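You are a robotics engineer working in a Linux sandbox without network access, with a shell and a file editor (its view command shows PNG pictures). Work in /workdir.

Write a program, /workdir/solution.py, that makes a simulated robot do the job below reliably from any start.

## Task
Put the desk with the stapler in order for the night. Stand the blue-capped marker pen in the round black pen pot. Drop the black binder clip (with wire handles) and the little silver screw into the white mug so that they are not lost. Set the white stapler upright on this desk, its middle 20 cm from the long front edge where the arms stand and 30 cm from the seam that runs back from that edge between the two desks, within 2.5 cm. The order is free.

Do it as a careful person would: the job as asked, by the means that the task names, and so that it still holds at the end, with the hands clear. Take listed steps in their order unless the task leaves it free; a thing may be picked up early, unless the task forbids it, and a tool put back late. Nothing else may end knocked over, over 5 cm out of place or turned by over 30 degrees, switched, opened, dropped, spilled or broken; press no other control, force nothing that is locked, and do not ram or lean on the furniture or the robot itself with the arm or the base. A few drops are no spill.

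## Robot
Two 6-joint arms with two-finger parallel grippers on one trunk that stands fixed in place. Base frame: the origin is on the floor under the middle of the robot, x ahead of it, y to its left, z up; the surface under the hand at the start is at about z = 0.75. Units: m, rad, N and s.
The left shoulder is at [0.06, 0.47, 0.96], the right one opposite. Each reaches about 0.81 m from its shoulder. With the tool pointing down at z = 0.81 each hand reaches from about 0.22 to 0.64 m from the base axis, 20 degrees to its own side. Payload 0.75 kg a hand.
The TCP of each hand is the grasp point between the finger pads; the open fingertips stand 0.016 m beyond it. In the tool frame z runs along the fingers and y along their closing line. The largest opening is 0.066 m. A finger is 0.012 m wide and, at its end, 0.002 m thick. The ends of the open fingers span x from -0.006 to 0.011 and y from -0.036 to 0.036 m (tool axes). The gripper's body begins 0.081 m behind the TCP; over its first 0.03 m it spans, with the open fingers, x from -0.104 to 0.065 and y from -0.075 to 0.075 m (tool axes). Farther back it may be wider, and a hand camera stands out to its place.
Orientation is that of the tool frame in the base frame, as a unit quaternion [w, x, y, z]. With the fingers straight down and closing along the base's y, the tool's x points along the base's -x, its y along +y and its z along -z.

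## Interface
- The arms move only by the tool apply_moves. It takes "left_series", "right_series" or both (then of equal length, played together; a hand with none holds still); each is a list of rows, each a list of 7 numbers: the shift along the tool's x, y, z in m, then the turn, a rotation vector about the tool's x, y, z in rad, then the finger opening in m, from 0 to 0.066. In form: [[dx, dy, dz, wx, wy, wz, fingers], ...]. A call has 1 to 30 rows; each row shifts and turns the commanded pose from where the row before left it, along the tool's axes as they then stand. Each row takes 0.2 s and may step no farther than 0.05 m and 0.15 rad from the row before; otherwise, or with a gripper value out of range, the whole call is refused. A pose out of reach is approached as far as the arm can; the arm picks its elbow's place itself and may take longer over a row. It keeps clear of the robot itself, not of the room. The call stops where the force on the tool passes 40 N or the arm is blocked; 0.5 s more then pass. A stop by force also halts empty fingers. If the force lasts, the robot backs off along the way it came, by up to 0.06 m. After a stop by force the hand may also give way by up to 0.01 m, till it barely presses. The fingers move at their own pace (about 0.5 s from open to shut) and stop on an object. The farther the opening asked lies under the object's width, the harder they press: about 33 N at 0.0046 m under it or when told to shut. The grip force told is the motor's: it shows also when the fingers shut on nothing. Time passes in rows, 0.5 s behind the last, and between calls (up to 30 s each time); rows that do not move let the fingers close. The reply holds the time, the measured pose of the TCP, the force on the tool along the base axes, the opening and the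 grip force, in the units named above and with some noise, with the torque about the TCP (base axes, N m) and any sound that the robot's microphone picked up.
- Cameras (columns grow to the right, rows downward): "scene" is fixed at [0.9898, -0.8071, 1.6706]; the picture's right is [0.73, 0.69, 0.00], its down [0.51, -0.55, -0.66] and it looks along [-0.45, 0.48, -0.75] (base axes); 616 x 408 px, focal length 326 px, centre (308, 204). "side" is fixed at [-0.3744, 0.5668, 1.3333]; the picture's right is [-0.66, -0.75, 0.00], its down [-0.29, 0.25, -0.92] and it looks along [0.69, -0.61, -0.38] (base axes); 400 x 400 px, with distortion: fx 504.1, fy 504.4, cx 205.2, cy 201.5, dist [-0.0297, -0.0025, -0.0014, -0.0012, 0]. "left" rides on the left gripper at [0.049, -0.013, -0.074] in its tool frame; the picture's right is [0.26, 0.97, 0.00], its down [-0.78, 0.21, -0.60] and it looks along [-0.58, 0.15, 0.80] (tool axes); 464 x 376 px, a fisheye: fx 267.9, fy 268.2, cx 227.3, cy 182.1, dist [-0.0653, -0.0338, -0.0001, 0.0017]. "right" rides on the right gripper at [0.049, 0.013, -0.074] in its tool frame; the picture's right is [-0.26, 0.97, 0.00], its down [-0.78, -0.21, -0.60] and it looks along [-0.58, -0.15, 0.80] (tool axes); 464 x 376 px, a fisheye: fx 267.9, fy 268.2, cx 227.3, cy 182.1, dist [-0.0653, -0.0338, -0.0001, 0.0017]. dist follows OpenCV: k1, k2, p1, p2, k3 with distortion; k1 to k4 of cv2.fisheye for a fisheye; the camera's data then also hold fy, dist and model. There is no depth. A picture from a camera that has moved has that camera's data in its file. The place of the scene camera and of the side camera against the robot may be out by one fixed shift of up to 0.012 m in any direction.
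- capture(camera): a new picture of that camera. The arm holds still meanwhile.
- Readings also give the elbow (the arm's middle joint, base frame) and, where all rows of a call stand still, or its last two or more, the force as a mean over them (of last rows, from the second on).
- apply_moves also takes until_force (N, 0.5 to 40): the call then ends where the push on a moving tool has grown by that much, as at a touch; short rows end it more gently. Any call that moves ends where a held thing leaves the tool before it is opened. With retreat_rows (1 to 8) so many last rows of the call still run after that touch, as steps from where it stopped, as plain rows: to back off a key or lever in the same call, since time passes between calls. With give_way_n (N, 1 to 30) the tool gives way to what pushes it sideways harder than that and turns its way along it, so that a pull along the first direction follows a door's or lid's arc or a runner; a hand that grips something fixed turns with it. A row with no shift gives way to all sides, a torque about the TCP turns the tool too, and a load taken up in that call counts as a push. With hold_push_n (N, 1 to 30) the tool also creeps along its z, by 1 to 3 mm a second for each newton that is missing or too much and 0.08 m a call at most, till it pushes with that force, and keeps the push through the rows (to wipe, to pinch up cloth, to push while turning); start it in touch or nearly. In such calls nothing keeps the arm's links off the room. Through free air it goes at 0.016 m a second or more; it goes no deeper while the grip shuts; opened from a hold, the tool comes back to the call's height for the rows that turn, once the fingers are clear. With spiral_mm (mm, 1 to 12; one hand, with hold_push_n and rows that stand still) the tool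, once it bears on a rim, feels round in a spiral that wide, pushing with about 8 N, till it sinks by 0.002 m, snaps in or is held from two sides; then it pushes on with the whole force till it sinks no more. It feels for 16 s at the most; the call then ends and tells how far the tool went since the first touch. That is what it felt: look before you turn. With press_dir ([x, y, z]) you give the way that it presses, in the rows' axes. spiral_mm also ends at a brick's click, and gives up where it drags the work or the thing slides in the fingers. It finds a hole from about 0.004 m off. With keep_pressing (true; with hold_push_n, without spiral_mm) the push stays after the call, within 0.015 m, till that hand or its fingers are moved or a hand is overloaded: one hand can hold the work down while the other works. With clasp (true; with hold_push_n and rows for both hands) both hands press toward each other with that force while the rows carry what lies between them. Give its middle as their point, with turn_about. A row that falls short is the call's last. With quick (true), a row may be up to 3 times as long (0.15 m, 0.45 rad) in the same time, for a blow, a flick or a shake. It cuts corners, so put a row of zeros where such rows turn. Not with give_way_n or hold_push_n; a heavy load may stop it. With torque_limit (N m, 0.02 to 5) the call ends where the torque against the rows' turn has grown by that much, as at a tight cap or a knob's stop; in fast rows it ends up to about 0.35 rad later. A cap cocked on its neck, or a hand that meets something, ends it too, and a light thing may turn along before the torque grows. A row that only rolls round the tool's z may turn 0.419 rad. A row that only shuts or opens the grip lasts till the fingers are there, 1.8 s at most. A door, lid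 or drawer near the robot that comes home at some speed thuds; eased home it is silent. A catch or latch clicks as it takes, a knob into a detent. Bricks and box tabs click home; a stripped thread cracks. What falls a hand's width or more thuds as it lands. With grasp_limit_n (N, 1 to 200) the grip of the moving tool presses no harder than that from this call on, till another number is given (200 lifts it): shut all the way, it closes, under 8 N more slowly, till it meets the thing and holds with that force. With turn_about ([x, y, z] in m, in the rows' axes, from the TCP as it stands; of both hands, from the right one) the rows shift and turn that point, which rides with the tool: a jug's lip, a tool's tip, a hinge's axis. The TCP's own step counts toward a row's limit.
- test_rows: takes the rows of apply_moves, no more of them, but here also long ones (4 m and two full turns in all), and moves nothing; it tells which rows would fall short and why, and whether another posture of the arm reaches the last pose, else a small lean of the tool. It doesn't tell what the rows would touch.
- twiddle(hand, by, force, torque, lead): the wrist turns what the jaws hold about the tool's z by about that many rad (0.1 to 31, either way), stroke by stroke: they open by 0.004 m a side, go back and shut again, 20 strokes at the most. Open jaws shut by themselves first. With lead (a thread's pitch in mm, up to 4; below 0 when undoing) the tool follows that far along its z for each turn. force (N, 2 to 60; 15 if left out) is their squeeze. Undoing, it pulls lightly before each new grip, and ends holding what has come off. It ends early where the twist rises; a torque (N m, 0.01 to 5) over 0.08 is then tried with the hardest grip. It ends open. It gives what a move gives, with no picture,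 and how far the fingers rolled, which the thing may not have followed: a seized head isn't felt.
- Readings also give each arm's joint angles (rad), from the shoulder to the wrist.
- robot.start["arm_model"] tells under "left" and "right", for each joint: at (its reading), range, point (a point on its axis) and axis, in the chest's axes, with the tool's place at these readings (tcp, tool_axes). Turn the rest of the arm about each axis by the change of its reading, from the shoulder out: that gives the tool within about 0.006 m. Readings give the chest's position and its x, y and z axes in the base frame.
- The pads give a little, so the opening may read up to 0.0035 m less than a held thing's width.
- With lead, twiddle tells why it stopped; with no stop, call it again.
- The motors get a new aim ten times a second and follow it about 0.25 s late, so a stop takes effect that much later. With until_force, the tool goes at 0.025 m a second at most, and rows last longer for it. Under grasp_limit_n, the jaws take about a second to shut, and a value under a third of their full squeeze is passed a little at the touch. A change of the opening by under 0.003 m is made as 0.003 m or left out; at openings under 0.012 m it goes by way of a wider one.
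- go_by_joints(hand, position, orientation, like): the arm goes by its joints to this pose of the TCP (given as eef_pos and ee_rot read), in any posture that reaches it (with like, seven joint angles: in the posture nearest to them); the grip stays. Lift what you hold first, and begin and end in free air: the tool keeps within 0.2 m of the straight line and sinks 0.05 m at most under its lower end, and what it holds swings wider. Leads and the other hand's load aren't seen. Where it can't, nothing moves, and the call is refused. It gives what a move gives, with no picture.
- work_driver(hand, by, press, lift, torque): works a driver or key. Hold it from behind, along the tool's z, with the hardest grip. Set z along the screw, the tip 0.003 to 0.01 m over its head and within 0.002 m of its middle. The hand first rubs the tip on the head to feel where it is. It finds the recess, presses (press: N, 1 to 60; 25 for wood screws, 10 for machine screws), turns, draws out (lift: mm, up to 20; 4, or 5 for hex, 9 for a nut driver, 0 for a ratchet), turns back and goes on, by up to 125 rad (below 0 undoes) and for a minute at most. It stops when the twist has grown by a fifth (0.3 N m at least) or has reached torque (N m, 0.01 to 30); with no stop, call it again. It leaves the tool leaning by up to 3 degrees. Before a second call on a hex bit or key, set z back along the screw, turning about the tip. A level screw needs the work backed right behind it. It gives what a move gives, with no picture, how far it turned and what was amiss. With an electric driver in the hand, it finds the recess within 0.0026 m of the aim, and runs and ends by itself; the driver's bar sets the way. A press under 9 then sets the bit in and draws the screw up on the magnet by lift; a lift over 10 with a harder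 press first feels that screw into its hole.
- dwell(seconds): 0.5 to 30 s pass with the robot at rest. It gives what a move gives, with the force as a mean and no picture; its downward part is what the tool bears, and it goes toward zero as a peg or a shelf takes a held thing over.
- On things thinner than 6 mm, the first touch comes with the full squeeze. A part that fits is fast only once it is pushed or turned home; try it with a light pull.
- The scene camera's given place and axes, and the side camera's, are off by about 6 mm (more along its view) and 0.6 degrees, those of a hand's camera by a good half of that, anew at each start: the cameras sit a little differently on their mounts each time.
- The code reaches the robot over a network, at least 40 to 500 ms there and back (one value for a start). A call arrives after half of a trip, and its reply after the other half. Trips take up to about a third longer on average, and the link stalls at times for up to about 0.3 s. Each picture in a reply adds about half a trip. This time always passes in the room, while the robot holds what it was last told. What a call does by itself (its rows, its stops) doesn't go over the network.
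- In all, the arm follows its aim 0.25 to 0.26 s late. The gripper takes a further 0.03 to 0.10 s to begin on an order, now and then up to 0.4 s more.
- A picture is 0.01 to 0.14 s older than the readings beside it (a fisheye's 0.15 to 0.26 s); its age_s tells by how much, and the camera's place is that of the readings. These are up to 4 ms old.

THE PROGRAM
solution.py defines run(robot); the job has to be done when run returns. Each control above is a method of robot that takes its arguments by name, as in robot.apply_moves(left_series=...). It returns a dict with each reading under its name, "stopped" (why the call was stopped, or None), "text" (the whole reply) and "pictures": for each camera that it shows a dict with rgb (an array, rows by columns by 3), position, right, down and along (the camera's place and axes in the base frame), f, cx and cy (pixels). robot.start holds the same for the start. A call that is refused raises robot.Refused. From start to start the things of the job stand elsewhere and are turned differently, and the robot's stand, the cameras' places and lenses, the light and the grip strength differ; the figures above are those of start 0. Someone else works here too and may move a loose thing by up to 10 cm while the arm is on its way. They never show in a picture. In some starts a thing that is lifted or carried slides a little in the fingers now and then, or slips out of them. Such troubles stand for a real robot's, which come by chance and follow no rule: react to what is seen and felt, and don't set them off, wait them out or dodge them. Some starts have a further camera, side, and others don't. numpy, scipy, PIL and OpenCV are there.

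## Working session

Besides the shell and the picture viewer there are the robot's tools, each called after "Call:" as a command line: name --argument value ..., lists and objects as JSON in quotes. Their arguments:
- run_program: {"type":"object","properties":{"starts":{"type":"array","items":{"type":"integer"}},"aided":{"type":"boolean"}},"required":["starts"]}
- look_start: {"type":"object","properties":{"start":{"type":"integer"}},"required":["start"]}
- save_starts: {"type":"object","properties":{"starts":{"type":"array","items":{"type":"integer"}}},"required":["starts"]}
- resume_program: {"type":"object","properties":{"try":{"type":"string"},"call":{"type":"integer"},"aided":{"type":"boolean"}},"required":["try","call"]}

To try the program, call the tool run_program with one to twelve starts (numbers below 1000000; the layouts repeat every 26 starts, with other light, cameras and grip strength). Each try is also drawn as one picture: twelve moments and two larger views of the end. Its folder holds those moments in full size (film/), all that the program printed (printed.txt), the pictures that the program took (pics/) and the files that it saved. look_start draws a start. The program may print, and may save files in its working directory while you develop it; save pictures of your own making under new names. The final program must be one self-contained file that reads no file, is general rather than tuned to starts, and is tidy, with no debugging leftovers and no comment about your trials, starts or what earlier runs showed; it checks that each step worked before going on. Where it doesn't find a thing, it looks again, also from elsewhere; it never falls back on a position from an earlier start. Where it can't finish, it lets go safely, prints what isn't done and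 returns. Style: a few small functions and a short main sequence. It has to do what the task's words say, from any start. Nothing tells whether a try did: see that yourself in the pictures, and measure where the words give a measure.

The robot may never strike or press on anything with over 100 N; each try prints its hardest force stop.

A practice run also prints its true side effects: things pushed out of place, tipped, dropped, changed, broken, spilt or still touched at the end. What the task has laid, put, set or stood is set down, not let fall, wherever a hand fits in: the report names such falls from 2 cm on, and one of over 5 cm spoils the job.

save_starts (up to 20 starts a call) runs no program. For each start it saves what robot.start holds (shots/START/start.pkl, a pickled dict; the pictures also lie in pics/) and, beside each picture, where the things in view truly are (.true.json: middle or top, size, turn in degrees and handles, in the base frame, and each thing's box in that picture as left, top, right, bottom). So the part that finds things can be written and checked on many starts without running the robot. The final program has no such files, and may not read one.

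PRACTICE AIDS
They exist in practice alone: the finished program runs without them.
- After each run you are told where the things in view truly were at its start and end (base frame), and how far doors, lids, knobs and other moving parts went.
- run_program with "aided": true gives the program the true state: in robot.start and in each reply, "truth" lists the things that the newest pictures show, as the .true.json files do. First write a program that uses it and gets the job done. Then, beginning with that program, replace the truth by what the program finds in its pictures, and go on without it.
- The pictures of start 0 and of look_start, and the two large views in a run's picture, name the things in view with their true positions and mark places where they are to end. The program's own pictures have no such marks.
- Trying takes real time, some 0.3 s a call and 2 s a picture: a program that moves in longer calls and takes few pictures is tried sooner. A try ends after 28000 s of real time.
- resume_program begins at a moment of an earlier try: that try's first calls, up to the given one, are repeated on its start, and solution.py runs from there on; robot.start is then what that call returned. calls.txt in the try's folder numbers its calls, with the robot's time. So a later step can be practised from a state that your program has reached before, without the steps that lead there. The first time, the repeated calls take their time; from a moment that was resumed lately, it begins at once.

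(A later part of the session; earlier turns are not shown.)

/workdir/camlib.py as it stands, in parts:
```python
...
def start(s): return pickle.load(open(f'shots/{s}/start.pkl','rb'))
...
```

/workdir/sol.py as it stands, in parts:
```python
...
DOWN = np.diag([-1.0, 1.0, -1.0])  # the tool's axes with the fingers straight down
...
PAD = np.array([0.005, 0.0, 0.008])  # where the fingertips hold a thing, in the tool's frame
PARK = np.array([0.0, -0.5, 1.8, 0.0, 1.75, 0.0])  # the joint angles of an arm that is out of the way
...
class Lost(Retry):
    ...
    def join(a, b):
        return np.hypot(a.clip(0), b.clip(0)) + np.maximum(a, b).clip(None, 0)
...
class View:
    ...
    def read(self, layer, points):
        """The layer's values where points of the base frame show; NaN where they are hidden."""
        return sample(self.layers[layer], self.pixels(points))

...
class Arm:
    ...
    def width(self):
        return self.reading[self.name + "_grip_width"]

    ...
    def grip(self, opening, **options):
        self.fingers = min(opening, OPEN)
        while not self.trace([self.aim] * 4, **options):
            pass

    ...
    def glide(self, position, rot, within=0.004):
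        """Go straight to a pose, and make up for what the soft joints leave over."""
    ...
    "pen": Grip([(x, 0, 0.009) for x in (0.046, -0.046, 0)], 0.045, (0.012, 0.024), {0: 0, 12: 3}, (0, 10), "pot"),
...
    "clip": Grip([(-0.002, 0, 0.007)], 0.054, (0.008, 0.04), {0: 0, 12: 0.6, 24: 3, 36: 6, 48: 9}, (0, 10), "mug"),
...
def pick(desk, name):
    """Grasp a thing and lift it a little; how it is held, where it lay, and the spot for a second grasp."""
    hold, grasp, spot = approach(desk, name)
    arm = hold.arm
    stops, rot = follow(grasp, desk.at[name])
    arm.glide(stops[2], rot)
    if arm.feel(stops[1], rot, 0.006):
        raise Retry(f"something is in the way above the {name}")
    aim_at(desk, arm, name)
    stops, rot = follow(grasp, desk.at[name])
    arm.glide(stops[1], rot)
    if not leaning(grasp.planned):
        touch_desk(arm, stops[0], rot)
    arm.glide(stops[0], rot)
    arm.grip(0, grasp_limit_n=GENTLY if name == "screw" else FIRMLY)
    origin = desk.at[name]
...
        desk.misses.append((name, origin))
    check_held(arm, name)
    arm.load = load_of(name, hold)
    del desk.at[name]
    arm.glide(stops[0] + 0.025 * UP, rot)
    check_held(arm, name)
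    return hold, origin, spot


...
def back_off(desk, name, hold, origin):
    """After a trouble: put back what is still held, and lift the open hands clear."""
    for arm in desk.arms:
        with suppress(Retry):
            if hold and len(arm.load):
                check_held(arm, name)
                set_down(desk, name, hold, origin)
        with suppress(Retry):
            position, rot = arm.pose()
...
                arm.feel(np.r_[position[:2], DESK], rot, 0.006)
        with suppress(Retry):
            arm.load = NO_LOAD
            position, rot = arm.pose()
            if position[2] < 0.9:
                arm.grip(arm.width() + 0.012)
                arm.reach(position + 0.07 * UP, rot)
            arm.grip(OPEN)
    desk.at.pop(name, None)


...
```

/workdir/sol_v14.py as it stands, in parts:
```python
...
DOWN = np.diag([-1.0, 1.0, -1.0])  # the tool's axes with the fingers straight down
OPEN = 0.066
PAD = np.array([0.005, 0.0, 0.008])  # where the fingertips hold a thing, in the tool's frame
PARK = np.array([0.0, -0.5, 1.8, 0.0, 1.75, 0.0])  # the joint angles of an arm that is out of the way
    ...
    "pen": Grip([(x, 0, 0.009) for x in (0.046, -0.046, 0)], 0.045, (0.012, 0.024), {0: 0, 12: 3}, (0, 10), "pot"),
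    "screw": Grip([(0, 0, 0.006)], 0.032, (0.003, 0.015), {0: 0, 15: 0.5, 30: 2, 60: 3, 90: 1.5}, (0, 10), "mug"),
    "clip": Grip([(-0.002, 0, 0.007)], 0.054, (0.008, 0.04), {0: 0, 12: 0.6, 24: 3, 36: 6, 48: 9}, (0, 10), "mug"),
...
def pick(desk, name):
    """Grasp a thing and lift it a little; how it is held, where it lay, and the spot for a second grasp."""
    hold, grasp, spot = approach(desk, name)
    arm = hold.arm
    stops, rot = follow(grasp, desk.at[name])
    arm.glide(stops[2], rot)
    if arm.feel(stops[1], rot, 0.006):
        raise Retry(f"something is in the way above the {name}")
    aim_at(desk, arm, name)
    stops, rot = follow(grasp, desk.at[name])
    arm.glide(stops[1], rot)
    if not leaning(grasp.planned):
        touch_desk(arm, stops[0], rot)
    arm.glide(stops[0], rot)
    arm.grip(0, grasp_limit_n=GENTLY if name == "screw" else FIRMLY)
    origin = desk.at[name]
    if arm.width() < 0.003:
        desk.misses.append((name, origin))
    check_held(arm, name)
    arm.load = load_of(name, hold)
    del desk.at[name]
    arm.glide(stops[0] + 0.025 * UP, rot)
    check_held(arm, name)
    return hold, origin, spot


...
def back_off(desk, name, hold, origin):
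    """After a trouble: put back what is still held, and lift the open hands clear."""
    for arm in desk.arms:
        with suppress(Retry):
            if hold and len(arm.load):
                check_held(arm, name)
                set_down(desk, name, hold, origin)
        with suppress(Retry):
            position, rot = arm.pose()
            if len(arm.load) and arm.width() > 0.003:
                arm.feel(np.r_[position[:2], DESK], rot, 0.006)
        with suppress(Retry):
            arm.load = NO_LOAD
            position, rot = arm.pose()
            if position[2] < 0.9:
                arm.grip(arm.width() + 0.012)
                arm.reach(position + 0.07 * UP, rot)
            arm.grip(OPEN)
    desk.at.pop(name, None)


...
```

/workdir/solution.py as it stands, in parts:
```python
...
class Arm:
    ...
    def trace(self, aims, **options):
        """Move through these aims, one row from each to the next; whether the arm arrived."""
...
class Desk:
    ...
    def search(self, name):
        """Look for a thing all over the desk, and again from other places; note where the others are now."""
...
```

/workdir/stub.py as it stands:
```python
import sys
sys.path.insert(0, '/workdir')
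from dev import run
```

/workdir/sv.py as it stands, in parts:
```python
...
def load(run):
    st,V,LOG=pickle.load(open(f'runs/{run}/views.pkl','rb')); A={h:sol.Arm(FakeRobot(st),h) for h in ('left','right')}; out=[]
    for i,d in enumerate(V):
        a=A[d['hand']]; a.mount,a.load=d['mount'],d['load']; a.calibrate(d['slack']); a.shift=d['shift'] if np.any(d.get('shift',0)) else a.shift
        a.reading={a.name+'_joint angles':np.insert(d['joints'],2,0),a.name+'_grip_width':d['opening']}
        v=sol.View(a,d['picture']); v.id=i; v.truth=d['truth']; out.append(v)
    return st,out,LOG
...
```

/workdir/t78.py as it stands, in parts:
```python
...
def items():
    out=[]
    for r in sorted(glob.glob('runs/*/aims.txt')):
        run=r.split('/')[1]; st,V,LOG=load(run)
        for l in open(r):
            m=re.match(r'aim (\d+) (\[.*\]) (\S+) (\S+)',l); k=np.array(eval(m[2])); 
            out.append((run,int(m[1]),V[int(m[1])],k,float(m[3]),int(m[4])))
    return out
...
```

View /workdir/v/a.png

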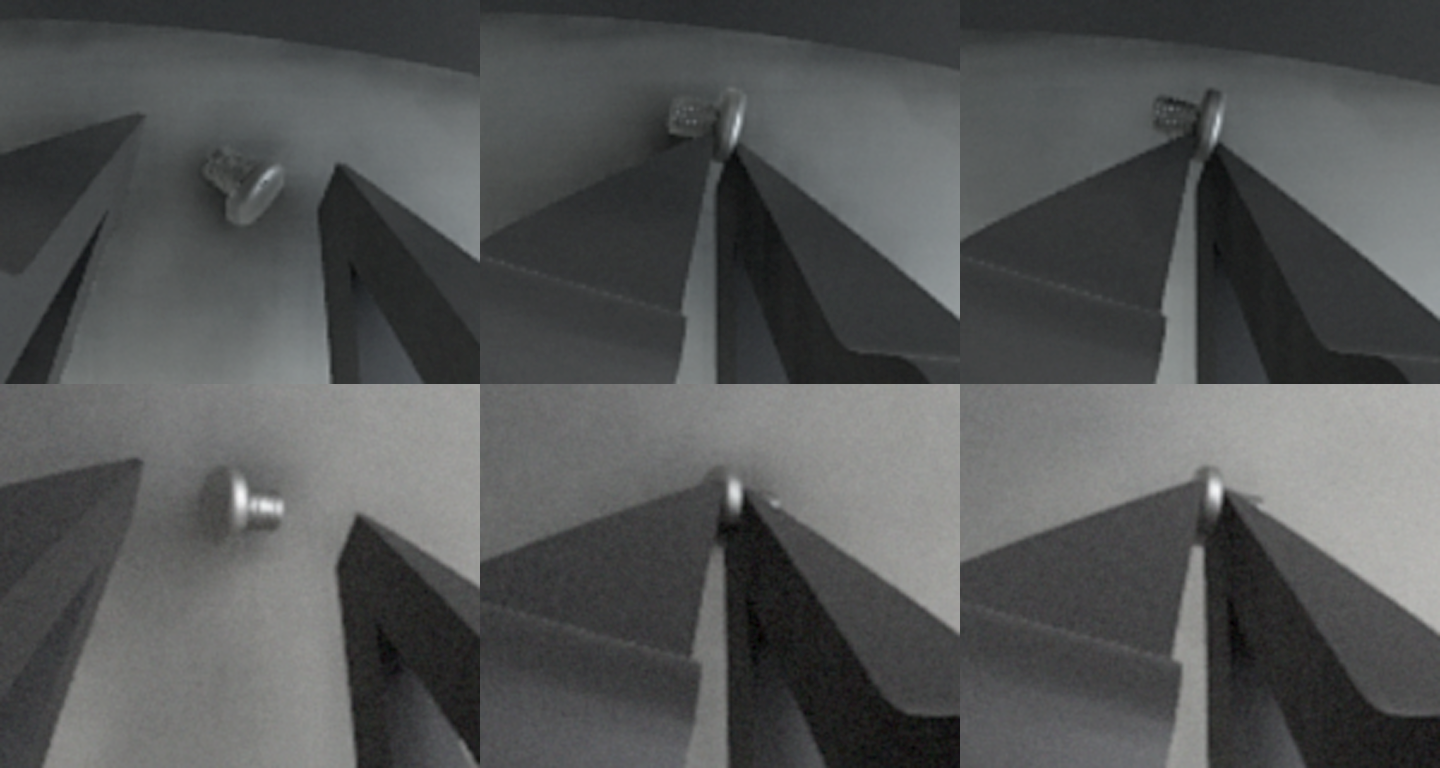

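```bash
cd /workdir && cp sol_v14.py sol.py && python - <<'E'
s=open('sol.py').read()
def rep(a,b):
    global s
    assert s.count(a)==1,a
    s=s.replace(a,b)
rep("OPEN = 0.066\n","OPEN, SHUT = 0.066, 0.001  # the widest opening, and the one under which the fingers hold nothing\n")
rep("0.032, (0.003, 0.015)","0.032, (SHUT, 0.015)")
rep("if arm.width() < 0.003:","if arm.width() < SHUT:")
rep("arm.width() > 0.003:","arm.width() > SHUT:")
open('sol.py','w').write(s)
E
cp sol.py sol_v15.py && cp sol.py solution.py && diff sol_v14.py solution.py; python - <<'E'
import glob,pickle,collections
c=collections.Counter()
for f in sorted(glob.glob('/workdir/runs/*/calls.pkl')):
    for n,name,k,r in pickle.load(open(f,'rb')):
        for h in ('left','right'):
            w=r.get(h+'_grip_width',1)
            if w<0.004: c[round(w*1e3,1)]+=1
print(sorted(c.items()))
E
```

```text
20c20
< OPEN = 0.066
---
> OPEN, SHUT = 0.066, 0.001  # the widest opening, and the one under which the fingers hold nothing
754c754
<     "screw": Grip([(0, 0, 0.006)], 0.032, (0.003, 0.015), {0: 0, 15: 0.5, 30: 2, 60: 3, 90: 1.5}, (0, 10), "mug"),
---
>     "screw": Grip([(0, 0, 0.006)], 0.032, (SHUT, 0.015), {0: 0, 15: 0.5, 30: 2, 60: 3, 90: 1.5}, (0, 10), "mug"),
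939c939
<     if arm.width() < 0.003:
---
>     if arm.width() < SHUT:
1062c1062
<             if len(arm.load) and arm.width() > 0.003:
---
>             if len(arm.load) and arm.width() > SHUT:
[(0.0, 47), (2.4, 1), (2.6, 1), (2.7, 1)]
```

Call:
run_program --starts '[344,345]'

```text
start 344: the program ran to its end; ended at 370 s after 317 calls; force stops 0; side effects: none; picture: runs/051_start344/film.png
truly, at the start (base frame, m): marker pen middle [0.276, -0.1, 0.759], turned -10.0 degrees; pen pot middle [0.446, -0.231, 0.799], turned -78.0 degrees; furniture screw middle [0.196, 0.377, 0.756], turned -132.0 degrees; mug middle [0.442, 0.328, 0.797], turned 119.0 degrees; binder clip middle [0.395, 0.094, 0.758], turned 155.0 degrees; stapler middle [0.572, 0.135, 0.763], turned -81.0 degrees; front right desk top [0.39, -0.15, 0.75], turned -90.0 degrees; stapler arm middle [0.572, 0.134, 0.792], turned to 0.0 degrees (shut 0.0, open 7.0); ball head thumb screw middle [0.646, 0.189, 0.768], turned to 0.0 degrees (shut 0.0, open 180.0); camera ball head middle [0.644, 0.161, 0.767], turned -90.0 degrees; ball head camera plate middle [0.667, 0.142, 0.767], turned to -0.0 degrees (shut 0.0, open 120.0)
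truly, at the end (base frame, m): marker pen middle [0.445, -0.227, 0.822], turned -56.0 degrees; pen pot middle [0.446, -0.231, 0.799], turned -78.0 degrees; furniture screw middle [0.475, 0.3, 0.763], turned 36.0 degrees; mug middle [0.442, 0.329, 0.797], turned 119.0 degrees; binder clip middle [0.452, 0.307, 0.765], turned -161.0 degrees; stapler middle [0.301, 0.15, 0.763], turned -151.0 degrees; front right desk top [0.39, -0.15, 0.75], turned -90.0 degrees
truly, parts that move: stapler arm turns from 0 (shut) to 7 (open) degrees: 0 at the start, 0 to 0 on the way, 0 at the end; ball head thumb screw turns from 0 (shut) to 180 (open) degrees: 0 at the start, 0 to 0 on the way, 0 at the end; ball head camera plate turns from 0 (shut) to 120 (open) degrees: -0 at the start, -0 to -0 on the way, -0 at the end; phone stand cradle turns from 0 (shut) to 50 (open) degrees: 0 at the start, 0 to 0 on the way, 0 at the end; clamp jaw slides from 0 (shut) to 32 (open) mm: -0 at the start, -0 to -0 on the way, -0 at the end; staple magazine turns from 0 (shut) to 6 (open) degrees: -0 at the start, -0 to -0 on the way, -0 at the end

start 345: the program ran to its end; ended at 508 s after 429 calls; force stops 0; side effects: none; picture: runs/051_start345/film.png
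truly, at the start (base frame, m): marker pen middle [0.34, -0.039, 0.759], turned -101.0 degrees; pen pot middle [0.607, -0.022, 0.799], turned 107.0 degrees; furniture screw middle [0.237, 0.395, 0.756], turned 32.0 degrees; mug middle [0.378, 0.379, 0.797], turned 11.0 degrees; binder clip middle [0.463, 0.176, 0.758], turned -157.0 degrees; stapler middle [0.617, 0.193, 0.763], turned -81.0 degrees; front right desk top [0.44, -0.1, 0.75], turned -90.0 degrees; stapler arm middle [0.617, 0.192, 0.792], turned to 0.0 degrees (shut 0.0, open 7.0)
truly, at the end (base frame, m): marker pen middle [0.613, -0.017, 0.822], turned 94.0 degrees; pen pot middle [0.607, -0.022, 0.799], turned 107.0 degrees; furniture screw middle [0.375, 0.363, 0.761], turned -22.0 degrees; mug middle [0.378, 0.379, 0.797], turned 11.0 degrees; binder clip middle [0.345, 0.382, 0.782], turned -177.0 degrees; stapler middle [0.352, 0.204, 0.763], turned -151.0 degrees; front right desk top [0.44, -0.1, 0.75], turned -90.0 degrees; stapler arm middle [0.351, 0.203, 0.792], turned to 0.0 degrees (shut 0.0, open 7.0)
truly, parts that move: stapler arm turns from 0 (shut) to 7 (open) degrees: 0 at the start, 0 to 0 on the way, 0 at the end; staple magazine turns from 0 (shut) to 6 (open) degrees: -0 at the start, -0 to -0 on the way, -0 at the end; ball head thumb screw turns from 0 (shut) to 180 (open) degrees: 0 at the start, 0 to 0 on the way, 0 at the end; phone stand cradle turns from 0 (shut) to 50 (open) degrees: 0 at the start, 0 to 0 on the way, 0 at the end; ball head camera plate turns from 0 (shut) to 120 (open) degrees: -0 at the start, -0 to -0 on the way, -0 at the end; clamp jaw slides from 0 (shut) to 32 (open) mm: -0 at the start, -0 to -0 on the way, -0 at the end
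the left arm was stopped: stopped in row 2 (left hand): the held thing left the tool; the commanded pose is now the measured one
```

```bash
cd /workdir && cat > seq.py <<'E'
import os,sys
run=sys.argv[1]; a,b=map(int,sys.argv[2:4])
pics=sorted(p for p in os.listdir(f'runs/{run}/pics') if p.endswith('png') and not p.startswith('000'))
L=[l.split() for l in open(f'runs/{run}/calls.txt')]
k=0; s=[]; t0=0
for n,t,_,name in L:
    if name=='capture': s.append(f'[{n}:{pics[k][:5]}]'); k+=1
    elif name=='apply_moves': s.append(f'{n}a{float(t)-t0:.1f}' if abs(float(t)-t0-1)>0.25 else 'a')
    else: s.append('j')
    t0=float(t)
print(run,' '.join(s[a:b]))
E
python seq.py 051_start345 150 430
```

```text
051_start345 a a a a a [156:180_l] 157a1.4 a a a a a a a a a a a a a 171a2.8 172a1.6 173a1.3 174a2.2 175a1.6 a j j [179:205_l] j [181:207_l] j [183:210_l] j [185:212_l] j [187:214_l] j [189:216_l] j [191:218_l] j j j [195:222_r] j [197:225_r] j [199:227_r] j [201:229_r] j [203:231_r] j [205:233_r] j j j j j 211a3.2 [212:241_l] j j j j a [218:248_l] a a a a a a a a a a a a [231:261_l] 232a1.5 a a a a a a a a a a 243a0.7 a a a a a 249a2.8 250a1.3 a j j j [255:287_l] j a a a a a a a a a a a a a a a a [273:306_l] 274a1.4 275a2.2 276a1.3 j [278:311_l] j [280:313_l] j j 283a1.6 [284:317_l] a a a a a a a a a a a a [297:331_l] a a a a a a a a a a a a a a 312a1.4 313a1.4 j j [316:351_l] j a a a a a a a a a a a a a [331:367_l] 332a1.8 j [334:370_l] j a a a a a a a a a a a 347a1.3 a 349a1.6 350a1.8 351a1.3 j [353:390_l] j [355:392_l] j j [358:395_l] j [360:397_l] j j 363a1.4 [364:401_l] a a a a a a a a a a [375:413_l] a a a a a a a a a a a a a a a a a a a a a a a a a a a 403a1.4 404a1.3 405a3.9 406a3.4 a a a a a a a a a a 417a1.4 418a2.6 419a1.4 j j [422:462_l] j [424:464_l] j j [427:467_l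] j j
```

```bash
cd /workdir && cp stub.py solution.py
```

```text
(no output)
```

Call:
run_program --starts '[345]' --aided true

```text
start 345: the program ran to its end; ended at 468 s after 400 calls; force stops 0; side effects: none; picture: runs/052_start345/film.png
truly, at the start (base frame, m): marker pen middle [0.34, -0.039, 0.759], turned -101.0 degrees; pen pot middle [0.607, -0.022, 0.799], turned 107.0 degrees; furniture screw middle [0.237, 0.395, 0.756], turned 32.0 degrees; mug middle [0.378, 0.379, 0.797], turned 11.0 degrees; binder clip middle [0.463, 0.176, 0.758], turned -157.0 degrees; stapler middle [0.617, 0.193, 0.763], turned -81.0 degrees; front right desk top [0.44, -0.1, 0.75], turned -90.0 degrees; stapler arm middle [0.617, 0.192, 0.792], turned to 0.0 degrees (shut 0.0, open 7.0)
truly, at the end (base frame, m): marker pen middle [0.612, -0.02, 0.821], turned 55.0 degrees; pen pot middle [0.607, -0.022, 0.799], turned 107.0 degrees; furniture screw middle [0.363, 0.379, 0.761], turned 125.0 degrees; mug middle [0.378, 0.379, 0.797], turned 11.0 degrees; binder clip middle [0.359, 0.377, 0.773], turned -127.0 degrees; stapler middle [0.349, 0.204, 0.763], turned -150.0 degrees; front right desk top [0.44, -0.1, 0.75], turned -90.0 degrees; stapler arm middle [0.347, 0.204, 0.792], turned to 0.0 degrees (shut 0.0, open 7.0)
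truly, parts that move: stapler arm turns from 0 (shut) to 7 (open) degrees: 0 at the start, 0 to 0 on the way, 0 at the end; staple magazine turns from 0 (shut) to 6 (open) degrees: -0 at the start, -0 to -0 on the way, -0 at the end; ball head thumb screw turns from 0 (shut) to 180 (open) degrees: 0 at the start, 0 to 0 on the way, 0 at the end; phone stand cradle turns from 0 (shut) to 50 (open) degrees: 0 at the start, 0 to 0 on the way, 0 at the end; ball head camera plate turns from 0 (shut) to 120 (open) degrees: -0 at the start, -0 to -0 on the way, -0 at the end; clamp jaw slides from 0 (shut) to 32 (open) mm: -0 at the start, -0 to -0 on the way, -0 at the end
the stapler is not in the fingers (opening 0.000 m)
```

```bash
cd /workdir && cp sol_v15.py solution.py && f=$(ls -d runs/*_start345 | tail -1) && echo $f && awk '/PLAN screw/{p=1} p{print} /PICKED screw|BACKED OFF/{if(p)exit}' $f/trace.txt | cut -c1-170 | head -120; grep -n "PLAN\|PICKED\|RETRY\|slack" $f/trace.txt
```

```text
runs/052_start345
PLAN screw left cost 3.03 point (0,0,6) tilt -16 roll -0 (231,389,769) None
    #130 t167 go_by l n1 d(0,0,0) p (344,389,935) F (15,-4,0) w 66.0  
    #131 t169 go_by l n1 d(0,0,0) p (301,395,916) F (13,-4,0) w 66.0  
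    #132 t170 go_by l n1 d(0,0,0) p (256,401,897) F (12,-4,-0) w 66.0  
    #133 t171 go_by l n1 d(0,0,0) p (256,400,854) F (3,1,7) w 66.0  
  swung to (256,395,857)
    #134 t172 apply l n3 d(0,0,0) p (255,399,852) F (-1,-1,3) w 32.0  
  look 21 left
  find screw 21 1 -> (239,389) (0) score 0.57  err (2,-6) 0
PLAN screw left cost 2.75 point (0,0,6) tilt 8 roll -10 (243,385,769) None
    #136 t174 go_by l n1 d(0,0,0) p (256,400,896) F (0,2,-10) w 32.0  
    #137 t176 go_by l n1 d(0,0,0) p (261,394,898) F (-9,4,1) w 32.0  
    #138 t177 go_by l n1 d(0,0,0) p (265,388,899) F (-8,4,-0) w 32.0  
    #139 t178 go_by l n1 d(0,0,0) p (263,387,856) F (2,-2,6) w 32.0  
  swung to (263,384,858)
    #140 t179 apply l n3 d(0,0,0) p (263,387,855) F (2,-2,8) w 32.0  
  look 22 left
  find screw 22 1 -> (235,389) (0) score 0.54  err (-2,-6) 0
    #142 t180 apply l n2 d(2,-2,-4) p (260,388,855) F (10,-4,-4) w 32.0  
    # miss (6,-1,-3)
  glide off (-1,0,0)
    #143 t182 apply l n2 d(0,-2,10) p (257,388,850) F (4,-0,5) w 32.0  
    # miss (2,2,-11)
    #144 t182 apply l n2 d(1,0,6) p (256,388,844) F (2,-0,7) w 32.0  
    # miss (0,-2,-10)
    #145 t183 apply l n2 d(-0,-2,6) p (254,388,839) F (4,0,7) w 32.0  
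    # miss (-0,6,-14)
    #146 t184 apply l n2 d(1,0,6) p (253,388,834) F (2,-1,7) w 32.0  
    # miss (-10,5,-18)
    #147 t185 apply l n2 d(0,-2,6) p (251,388,828) F (3,0,7) w 32.0  
    # miss (-7,12,-12)
    #148 t186 apply l n2 d(2,0,6) p (250,389,822) F (2,-2,7) w 32.0  
    # miss (-12,2,-7)
    #149 t187 apply l n2 d(-0,-2,6) p (247,388,816) F (4,0,8) w 32.0  
    # miss (-7,5,-12)
    #150 t188 apply l n2 d(1,-1,6) p (246,389,810) F (4,1,7) w 32.0  
    # miss (-11,4,-8)
    #151 t189 apply l n2 d(1,-1,6) p (244,389,805) F (5,0,7) w 32.0  
    # miss (-6,2,-5)
    #152 t190 apply l n2 d(0,-1,6) p (243,388,799) F (4,1,7) w 32.0  
    # miss (-14,12,-12)
    #153 t191 apply l n2 d(2,0,6) p (240,388,794) F (4,-1,7) w 32.0  
    # miss (-11,8,-14)
  feel False off (0,-0,2) herr (-1)
  look 23 left
  find screw 23 1 -> (237,389) (0) score 0.45  err (-0,-6) 0
    #155 t193 apply l n4 d(-7,3,-3) p (243,387,793) F (-6,4,5) w 32.0  
    # miss (-15,4,-8)
  glide off (2,-0,1)
    #156 t194 apply l n2 d(4,-2,5) p (244,387,791) F (3,-2,7) w 32.0  
    # miss (-17,3,-3)
    #157 t195 apply l n2 d(-0,-1,3) p (242,386,788) F (4,-3,8) w 32.0  
    # miss (-13,12,-13)
    #158 t196 apply l n2 d(2,2,3) p (242,388,785) F (4,-2,7) w 32.0  
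    # miss (-17,-5,-5)
    #159 t197 apply l n2 d(-2,-2,3) p (242,387,782) F (2,0,8) w 32.0  
    # miss (-13,5,-3)
    #160 t198 apply l n2 d(1,1,3) p (242,387,780) F (3,-2,8) w 32.0  
    # miss (-13,7,-8)
    #161 t199 apply l n2 d(-0,0,3) p (241,387,776) F (3,-3,6) w 32.0  
    # miss (-13,2,-7)
    #162 t200 apply l n2 d(-0,0,3) p (241,388,774) F (4,-3,8) w 32.0  
    # miss (-8,-1,-7)
    #163 t201 apply l n2 d(-0,0,3) p (240,388,770) F (4,-1,7) w 32.0  
    # miss (-5,-3,-0)
    #164 t202 apply l n2 d(-0,0,3) p (241,387,767) F (4,-1,7) w 32.0  
    # miss (-8,-4,-1)
    #165 t203 apply l n2 d(-1,-0,3) p (241,387,766) F (6,3,20) w 31.6  
    # miss (-17,-4,-21)
    #166 t204 apply l n2 d(-0,1,-2) p (241,387,766) F (4,2,11) w 31.6  
    # miss (0,0,0)
  feel True off (1,0,16) herr (-1)
    #167 t205 apply l n2 d(-2,1,-5) p (239,388,767) F (4,-1,-9) w 32.0  
    # miss (6,-3,2)
  glide off (-1,0,-0)
    #168 t207 apply l n3 d(0,0,0) p (238,389,767) F (2,1,-4) w 10.4  
    #169 t209 apply l n4 d(-1,2,-27) p (241,388,793) F (0,-1,-10) w 10.4  
    # miss (-9,-6,-8)
  glide off (1,1,1)
PICKED screw w 10.4
22:slack (-4,0,0,13,45,24) mount (450,-122,-682)
44:slack (-3,0,0,9,13,21) mount (508,108,-733)
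75:PLAN pen right cost 0.24 point (46,0,9) tilt -16 roll -0 (334,-79,769) None
149:PICKED pen w 18.9
252:PLAN screw left cost 3.03 point (0,0,6) tilt -16 roll -0 (231,389,769) None
261:PLAN screw left cost 2.75 point (0,0,6) tilt 8 roll -10 (243,385,769) None
331:PICKED screw w 10.4
393:PLAN clip left cost 0.07 point (-2,0,7) tilt 0 roll 0 (453,186,767) None
461:PICKED clip w 31.1
522:PLAN stapler left cost 0.75 point (-10,0,13) tilt 24 roll 0 (610,203,768) None
597:RETRY in pick the stapler is not in the fingers (opening 0.000 m)
663:PLAN stapler left cost 0.52 point (-10,0,13) tilt 24 roll 0 (584,127,768) None
747:PICKED stapler w 30.9
```

```bash
cd /workdir && cat > probe_down.py <<'E'
import numpy as np
from scipy.spatial.transform import Rotation
def run(robot):
    def show(tag,r): print(tag,'p',r['left_eef_pos'],'F',r['left_force'],'M',r['left_moment'],'w',r['left_grip_width'],r['stopped'],[l for l in r['text'].split('\n') if not l.startswith(('left_','right_','clock','chest'))])
    show('start',robot.start)
    R=Rotation.from_quat(np.roll(robot.start['left_ee_rot'],-1)).as_matrix(); print(R.round(2).tolist(), robot.start['left_joint angles'])
    dn=(R.T@[0,0,-0.0015]).tolist()
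    for k in range(6): show('down',robot.apply_moves(left_series=[dn+[0]*3+[0.032]]*2))
    robot.capture(camera='left'); robot.capture(camera='scene'); robot.capture(camera='right')
E
cp probe_down.py solution.py
```

```text
(no output)
```

Call:
resume_program --try "051_start345" --call 164

```text
start 345: the program ran to its end; ended at 208 s after 9 calls; force stops 0; side effects: none; picture: runs/053_start345/film.png
truly, at the start (base frame, m): marker pen middle [0.34, -0.039, 0.759], turned -101.0 degrees; pen pot middle [0.607, -0.022, 0.799], turned 107.0 degrees; furniture screw middle [0.237, 0.395, 0.756], turned 32.0 degrees; mug middle [0.378, 0.379, 0.797], turned 11.0 degrees; binder clip middle [0.463, 0.176, 0.758], turned -157.0 degrees; stapler middle [0.617, 0.193, 0.763], turned -81.0 degrees; front right desk top [0.44, -0.1, 0.75], turned -90.0 degrees; stapler arm middle [0.617, 0.192, 0.792], turned to 0.0 degrees (shut 0.0, open 7.0)
truly, at the end (base frame, m): marker pen middle [0.613, -0.017, 0.822], turned 94.0 degrees; pen pot middle [0.607, -0.022, 0.799], turned 107.0 degrees; furniture screw middle [0.237, 0.395, 0.756], turned 32.0 degrees; mug middle [0.378, 0.379, 0.797], turned 11.0 degrees; binder clip middle [0.463, 0.176, 0.758], turned -157.0 degrees; stapler middle [0.617, 0.193, 0.763], turned -81.0 degrees; front right desk top [0.44, -0.1, 0.75], turned -90.0 degrees; staple magazine middle [0.616, 0.195, 0.771], turned to -0.0 degrees (shut 0.0, open 6.0); stapler arm middle [0.617, 0.192, 0.792], turned to 0.0 degrees (shut 0.0, open 7.0)
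truly, parts that move: stapler arm turns from 0 (shut) to 7 (open) degrees: 0 at the start, 0 to 0 on the way, 0 at the end; ball head thumb screw turns from 0 (shut) to 180 (open) degrees: 0 at the start, 0 to 0 on the way, 0 at the end; phone stand cradle turns from 0 (shut) to 50 (open) degrees: 0 at the start, 0 to 0 on the way, 0 at the end; ball head camera plate turns from 0 (shut) to 120 (open) degrees: -0 at the start, -0 to -0 on the way, -0 at the end; clamp jaw slides from 0 (shut) to 32 (open) mm: -0 at the start, -0 to -0 on the way, -0 at the end; staple magazine turns from 0 (shut) to 6 (open) degrees: -0 at the start, -0 to -0 on the way, -0 at the end
start p [0.2374, 0.3789, 0.7692] F [3.9, -2.8, 6.9] M [0.26, 0.2, -0.06] w 0.032 None ["left joints allow a turn about the tool's z of: [2.094, -3.316]"]
[[-0.48, 0.87, -0.08], [0.85, 0.49, 0.19], [0.2, 0.02, -0.98]] [0.583, 0.201, 0.0, 2.55, -0.202, 0.576, -0.295]
down p [0.237, 0.379, 0.7667] F [4.9, -3.2, 7.5] M [0.21, 0.27, 0.03] w 0.032 None ["left joints allow a turn about the tool's z of: [2.094, -3.316]"]
down p [0.237, 0.379, 0.765] F [3.3, -3.3, 6.6] M [0.2, 0.24, 0.09] w 0.032 None ["left joints allow a turn about the tool's z of: [0.0, 0.0]"]
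down p [0.2371, 0.379, 0.765] F [2.6, -4.3, 7.4] M [0.2, 0.28, 0.07] w 0.032 None ["left joints allow a turn about the tool's z of: [0.0, 0.0]"]
down p [0.2371, 0.379, 0.765] F [3.3, -2.6, 6.2] M [0.19, 0.25, 0.1] w 0.032 None ["left joints allow a turn about the tool's z of: [0.0, 0.0]"]
down p [0.237, 0.379, 0.765] F [3.6, -3.3, 7.2] M [0.2, 0.27, 0.04] w 0.032 None ["left joints allow a turn about the tool's z of: [0.0, 0.0]"]
down p [0.237, 0.379, 0.765] F [2.9, -3.1, 7.5] M [0.2, 0.27, 0.05] w 0.032 None ["left joints allow a turn about the tool's z of: [0.0, 0.0]"]
```

```bash
cd /workdir && cp sol_v15.py solution.py && ls runs/053*/pics | grep png
```

```text
197_left.png
198_scene.png
199_right.png
```

```bash
cd /workdir && cat > probe_down.py <<'E'
import numpy as np
from scipy.spatial.transform import Rotation
def run(robot):
    def show(tag,r): print(tag,'z',r['left_eef_pos'][2],'Fz',r['left_force'][2],end='; ')
    R=Rotation.from_quat(np.roll(robot.start['left_ee_rot'],-1)).as_matrix()
    dn=R.T@[0,0,-0.0015]
    for k in range(5): show('down',robot.apply_moves(left_series=[dn.tolist()+[0]*3+[0.032]]*2))
    for k in range(6): show('up',robot.apply_moves(left_series=[(-dn).tolist()+[0]*3+[0.032]]*2))
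E
cp probe_down.py solution.py; python - <<'E'
import glob,re,collections,numpy as np
D=collections.defaultdict(list)
for f in sorted(glob.glob('runs/0[345]*/trace.txt')):
    L=open(f).read().split('\n'); name=None; state=0
    for i,l in enumerate(L):
        if l.startswith('PLAN'): name=l.split()[1]; state=1
        elif state==1 and l.startswith('  feel True'): state=2; m=None
        elif state==2 and '# miss' in l: m=np.array(eval(l.split('miss')[1]))/10
        elif state==2 and l.startswith('  glide off'):
            w=re.search(r'w ([\d.]+)',L[i+1]); D[name].append((np.linalg.norm(m),m[2],f.split('/')[1],w and w.group(1))); state=0
        elif l.startswith(('RETRY','BACKED')): state=0
for n,v in D.items():
    a=np.array([x[0] for x in v]); print(n,len(a),np.percentile(a,[50,80,90,95,100]).round(1),[(round(x[0],1),x[1],x[2],x[3]) for x in v if x[0]>2 and n=='screw'])
E
```

```text
pen 40 [1.4 1.7 2.7 3.3 3.8] []
screw 20 [ 1.3  2.7  3.8  6.5 11.1] [(np.float64(6.2), np.float64(-5.4), '030_start163', '10.1'), (np.float64(3.5), np.float64(-2.8), '030_start163', '2.6'), (np.float64(2.1), np.float64(0.1), '030_start163', '10.1'), (np.float64(2.6), np.float64(-1.4), '044_start326', '11.3'), (np.float64(3.1), np.float64(-1.0), '046_start20', '10.2'), (np.float64(11.1), np.float64(-7.0), '046_start319', '10.6')]
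clip 16 [1.7 1.9 2.5 3.6 6.3] []
stapler 26 [2.4 3.  3.6 4.  4.7] []
```

Call:
resume_program --try "051_start345" --call 164

```text
start 345: the program ran to its end; ended at 213 s after 11 calls; force stops 0; side effects: none; picture: runs/054_start345/film.png
truly, at the start (base frame, m): marker pen middle [0.34, -0.039, 0.759], turned -101.0 degrees; pen pot middle [0.607, -0.022, 0.799], turned 107.0 degrees; furniture screw middle [0.237, 0.395, 0.756], turned 32.0 degrees; mug middle [0.378, 0.379, 0.797], turned 11.0 degrees; binder clip middle [0.463, 0.176, 0.758], turned -157.0 degrees; stapler middle [0.617, 0.193, 0.763], turned -81.0 degrees; front right desk top [0.44, -0.1, 0.75], turned -90.0 degrees; stapler arm middle [0.617, 0.192, 0.792], turned to 0.0 degrees (shut 0.0, open 7.0)
truly, at the end (base frame, m): marker pen middle [0.613, -0.017, 0.822], turned 94.0 degrees; pen pot middle [0.607, -0.022, 0.799], turned 107.0 degrees; furniture screw middle [0.237, 0.395, 0.756], turned 32.0 degrees; mug middle [0.378, 0.379, 0.797], turned 11.0 degrees; binder clip middle [0.463, 0.176, 0.758], turned -157.0 degrees; stapler middle [0.617, 0.193, 0.763], turned -81.0 degrees; front right desk top [0.44, -0.1, 0.75], turned -90.0 degrees; staple magazine middle [0.616, 0.195, 0.771], turned to -0.0 degrees (shut 0.0, open 6.0); stapler arm middle [0.617, 0.192, 0.792], turned to 0.0 degrees (shut 0.0, open 7.0)
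truly, parts that move: stapler arm turns from 0 (shut) to 7 (open) degrees: 0 at the start, 0 to 0 on the way, 0 at the end; staple magazine turns from 0 (shut) to 6 (open) degrees: -0 at the start, -0 to -0 on the way, -0 at the end
down z 0.7667 Fz 7.5; down z 0.765 Fz 6.6; down z 0.765 Fz 7.4; down z 0.765 Fz 6.2; down z 0.765 Fz 7.2; up z 0.7653 Fz -2.6; up z 0.7659 Fz -10.3; up z 0.7676 Fz -11.1; up z 0.7717 Fz -12.6; up z 0.7739 Fz -11.1; up z 0.7766 Fz -11.4;
```

```bash
cd /workdir && cp sol_v15.py solution.py
```

```text
(no output)
```

```bash
cd /workdir && python - <<'E'
s=open('sol.py').read()
a='''    arm.glide(stops[0], rot)
    arm.grip(0,'''
assert s.count(a)==1
s=s.replace(a,'''    arm.glide(stops[0], rot, 0.002 if name == "screw" else 0.004)
    arm.grip(0,''')
open('sol.py','w').write(s)
E
cp sol.py sol_v16.py && cp sol.py solution.py && diff sol_v15.py solution.py; python -c "import solution" && awk 'length>120' solution.py | wc -l
```

```text
936c936
<     arm.glide(stops[0], rot)
---
>     arm.glide(stops[0], rot, 0.002 if name == "screw" else 0.004)
0
```

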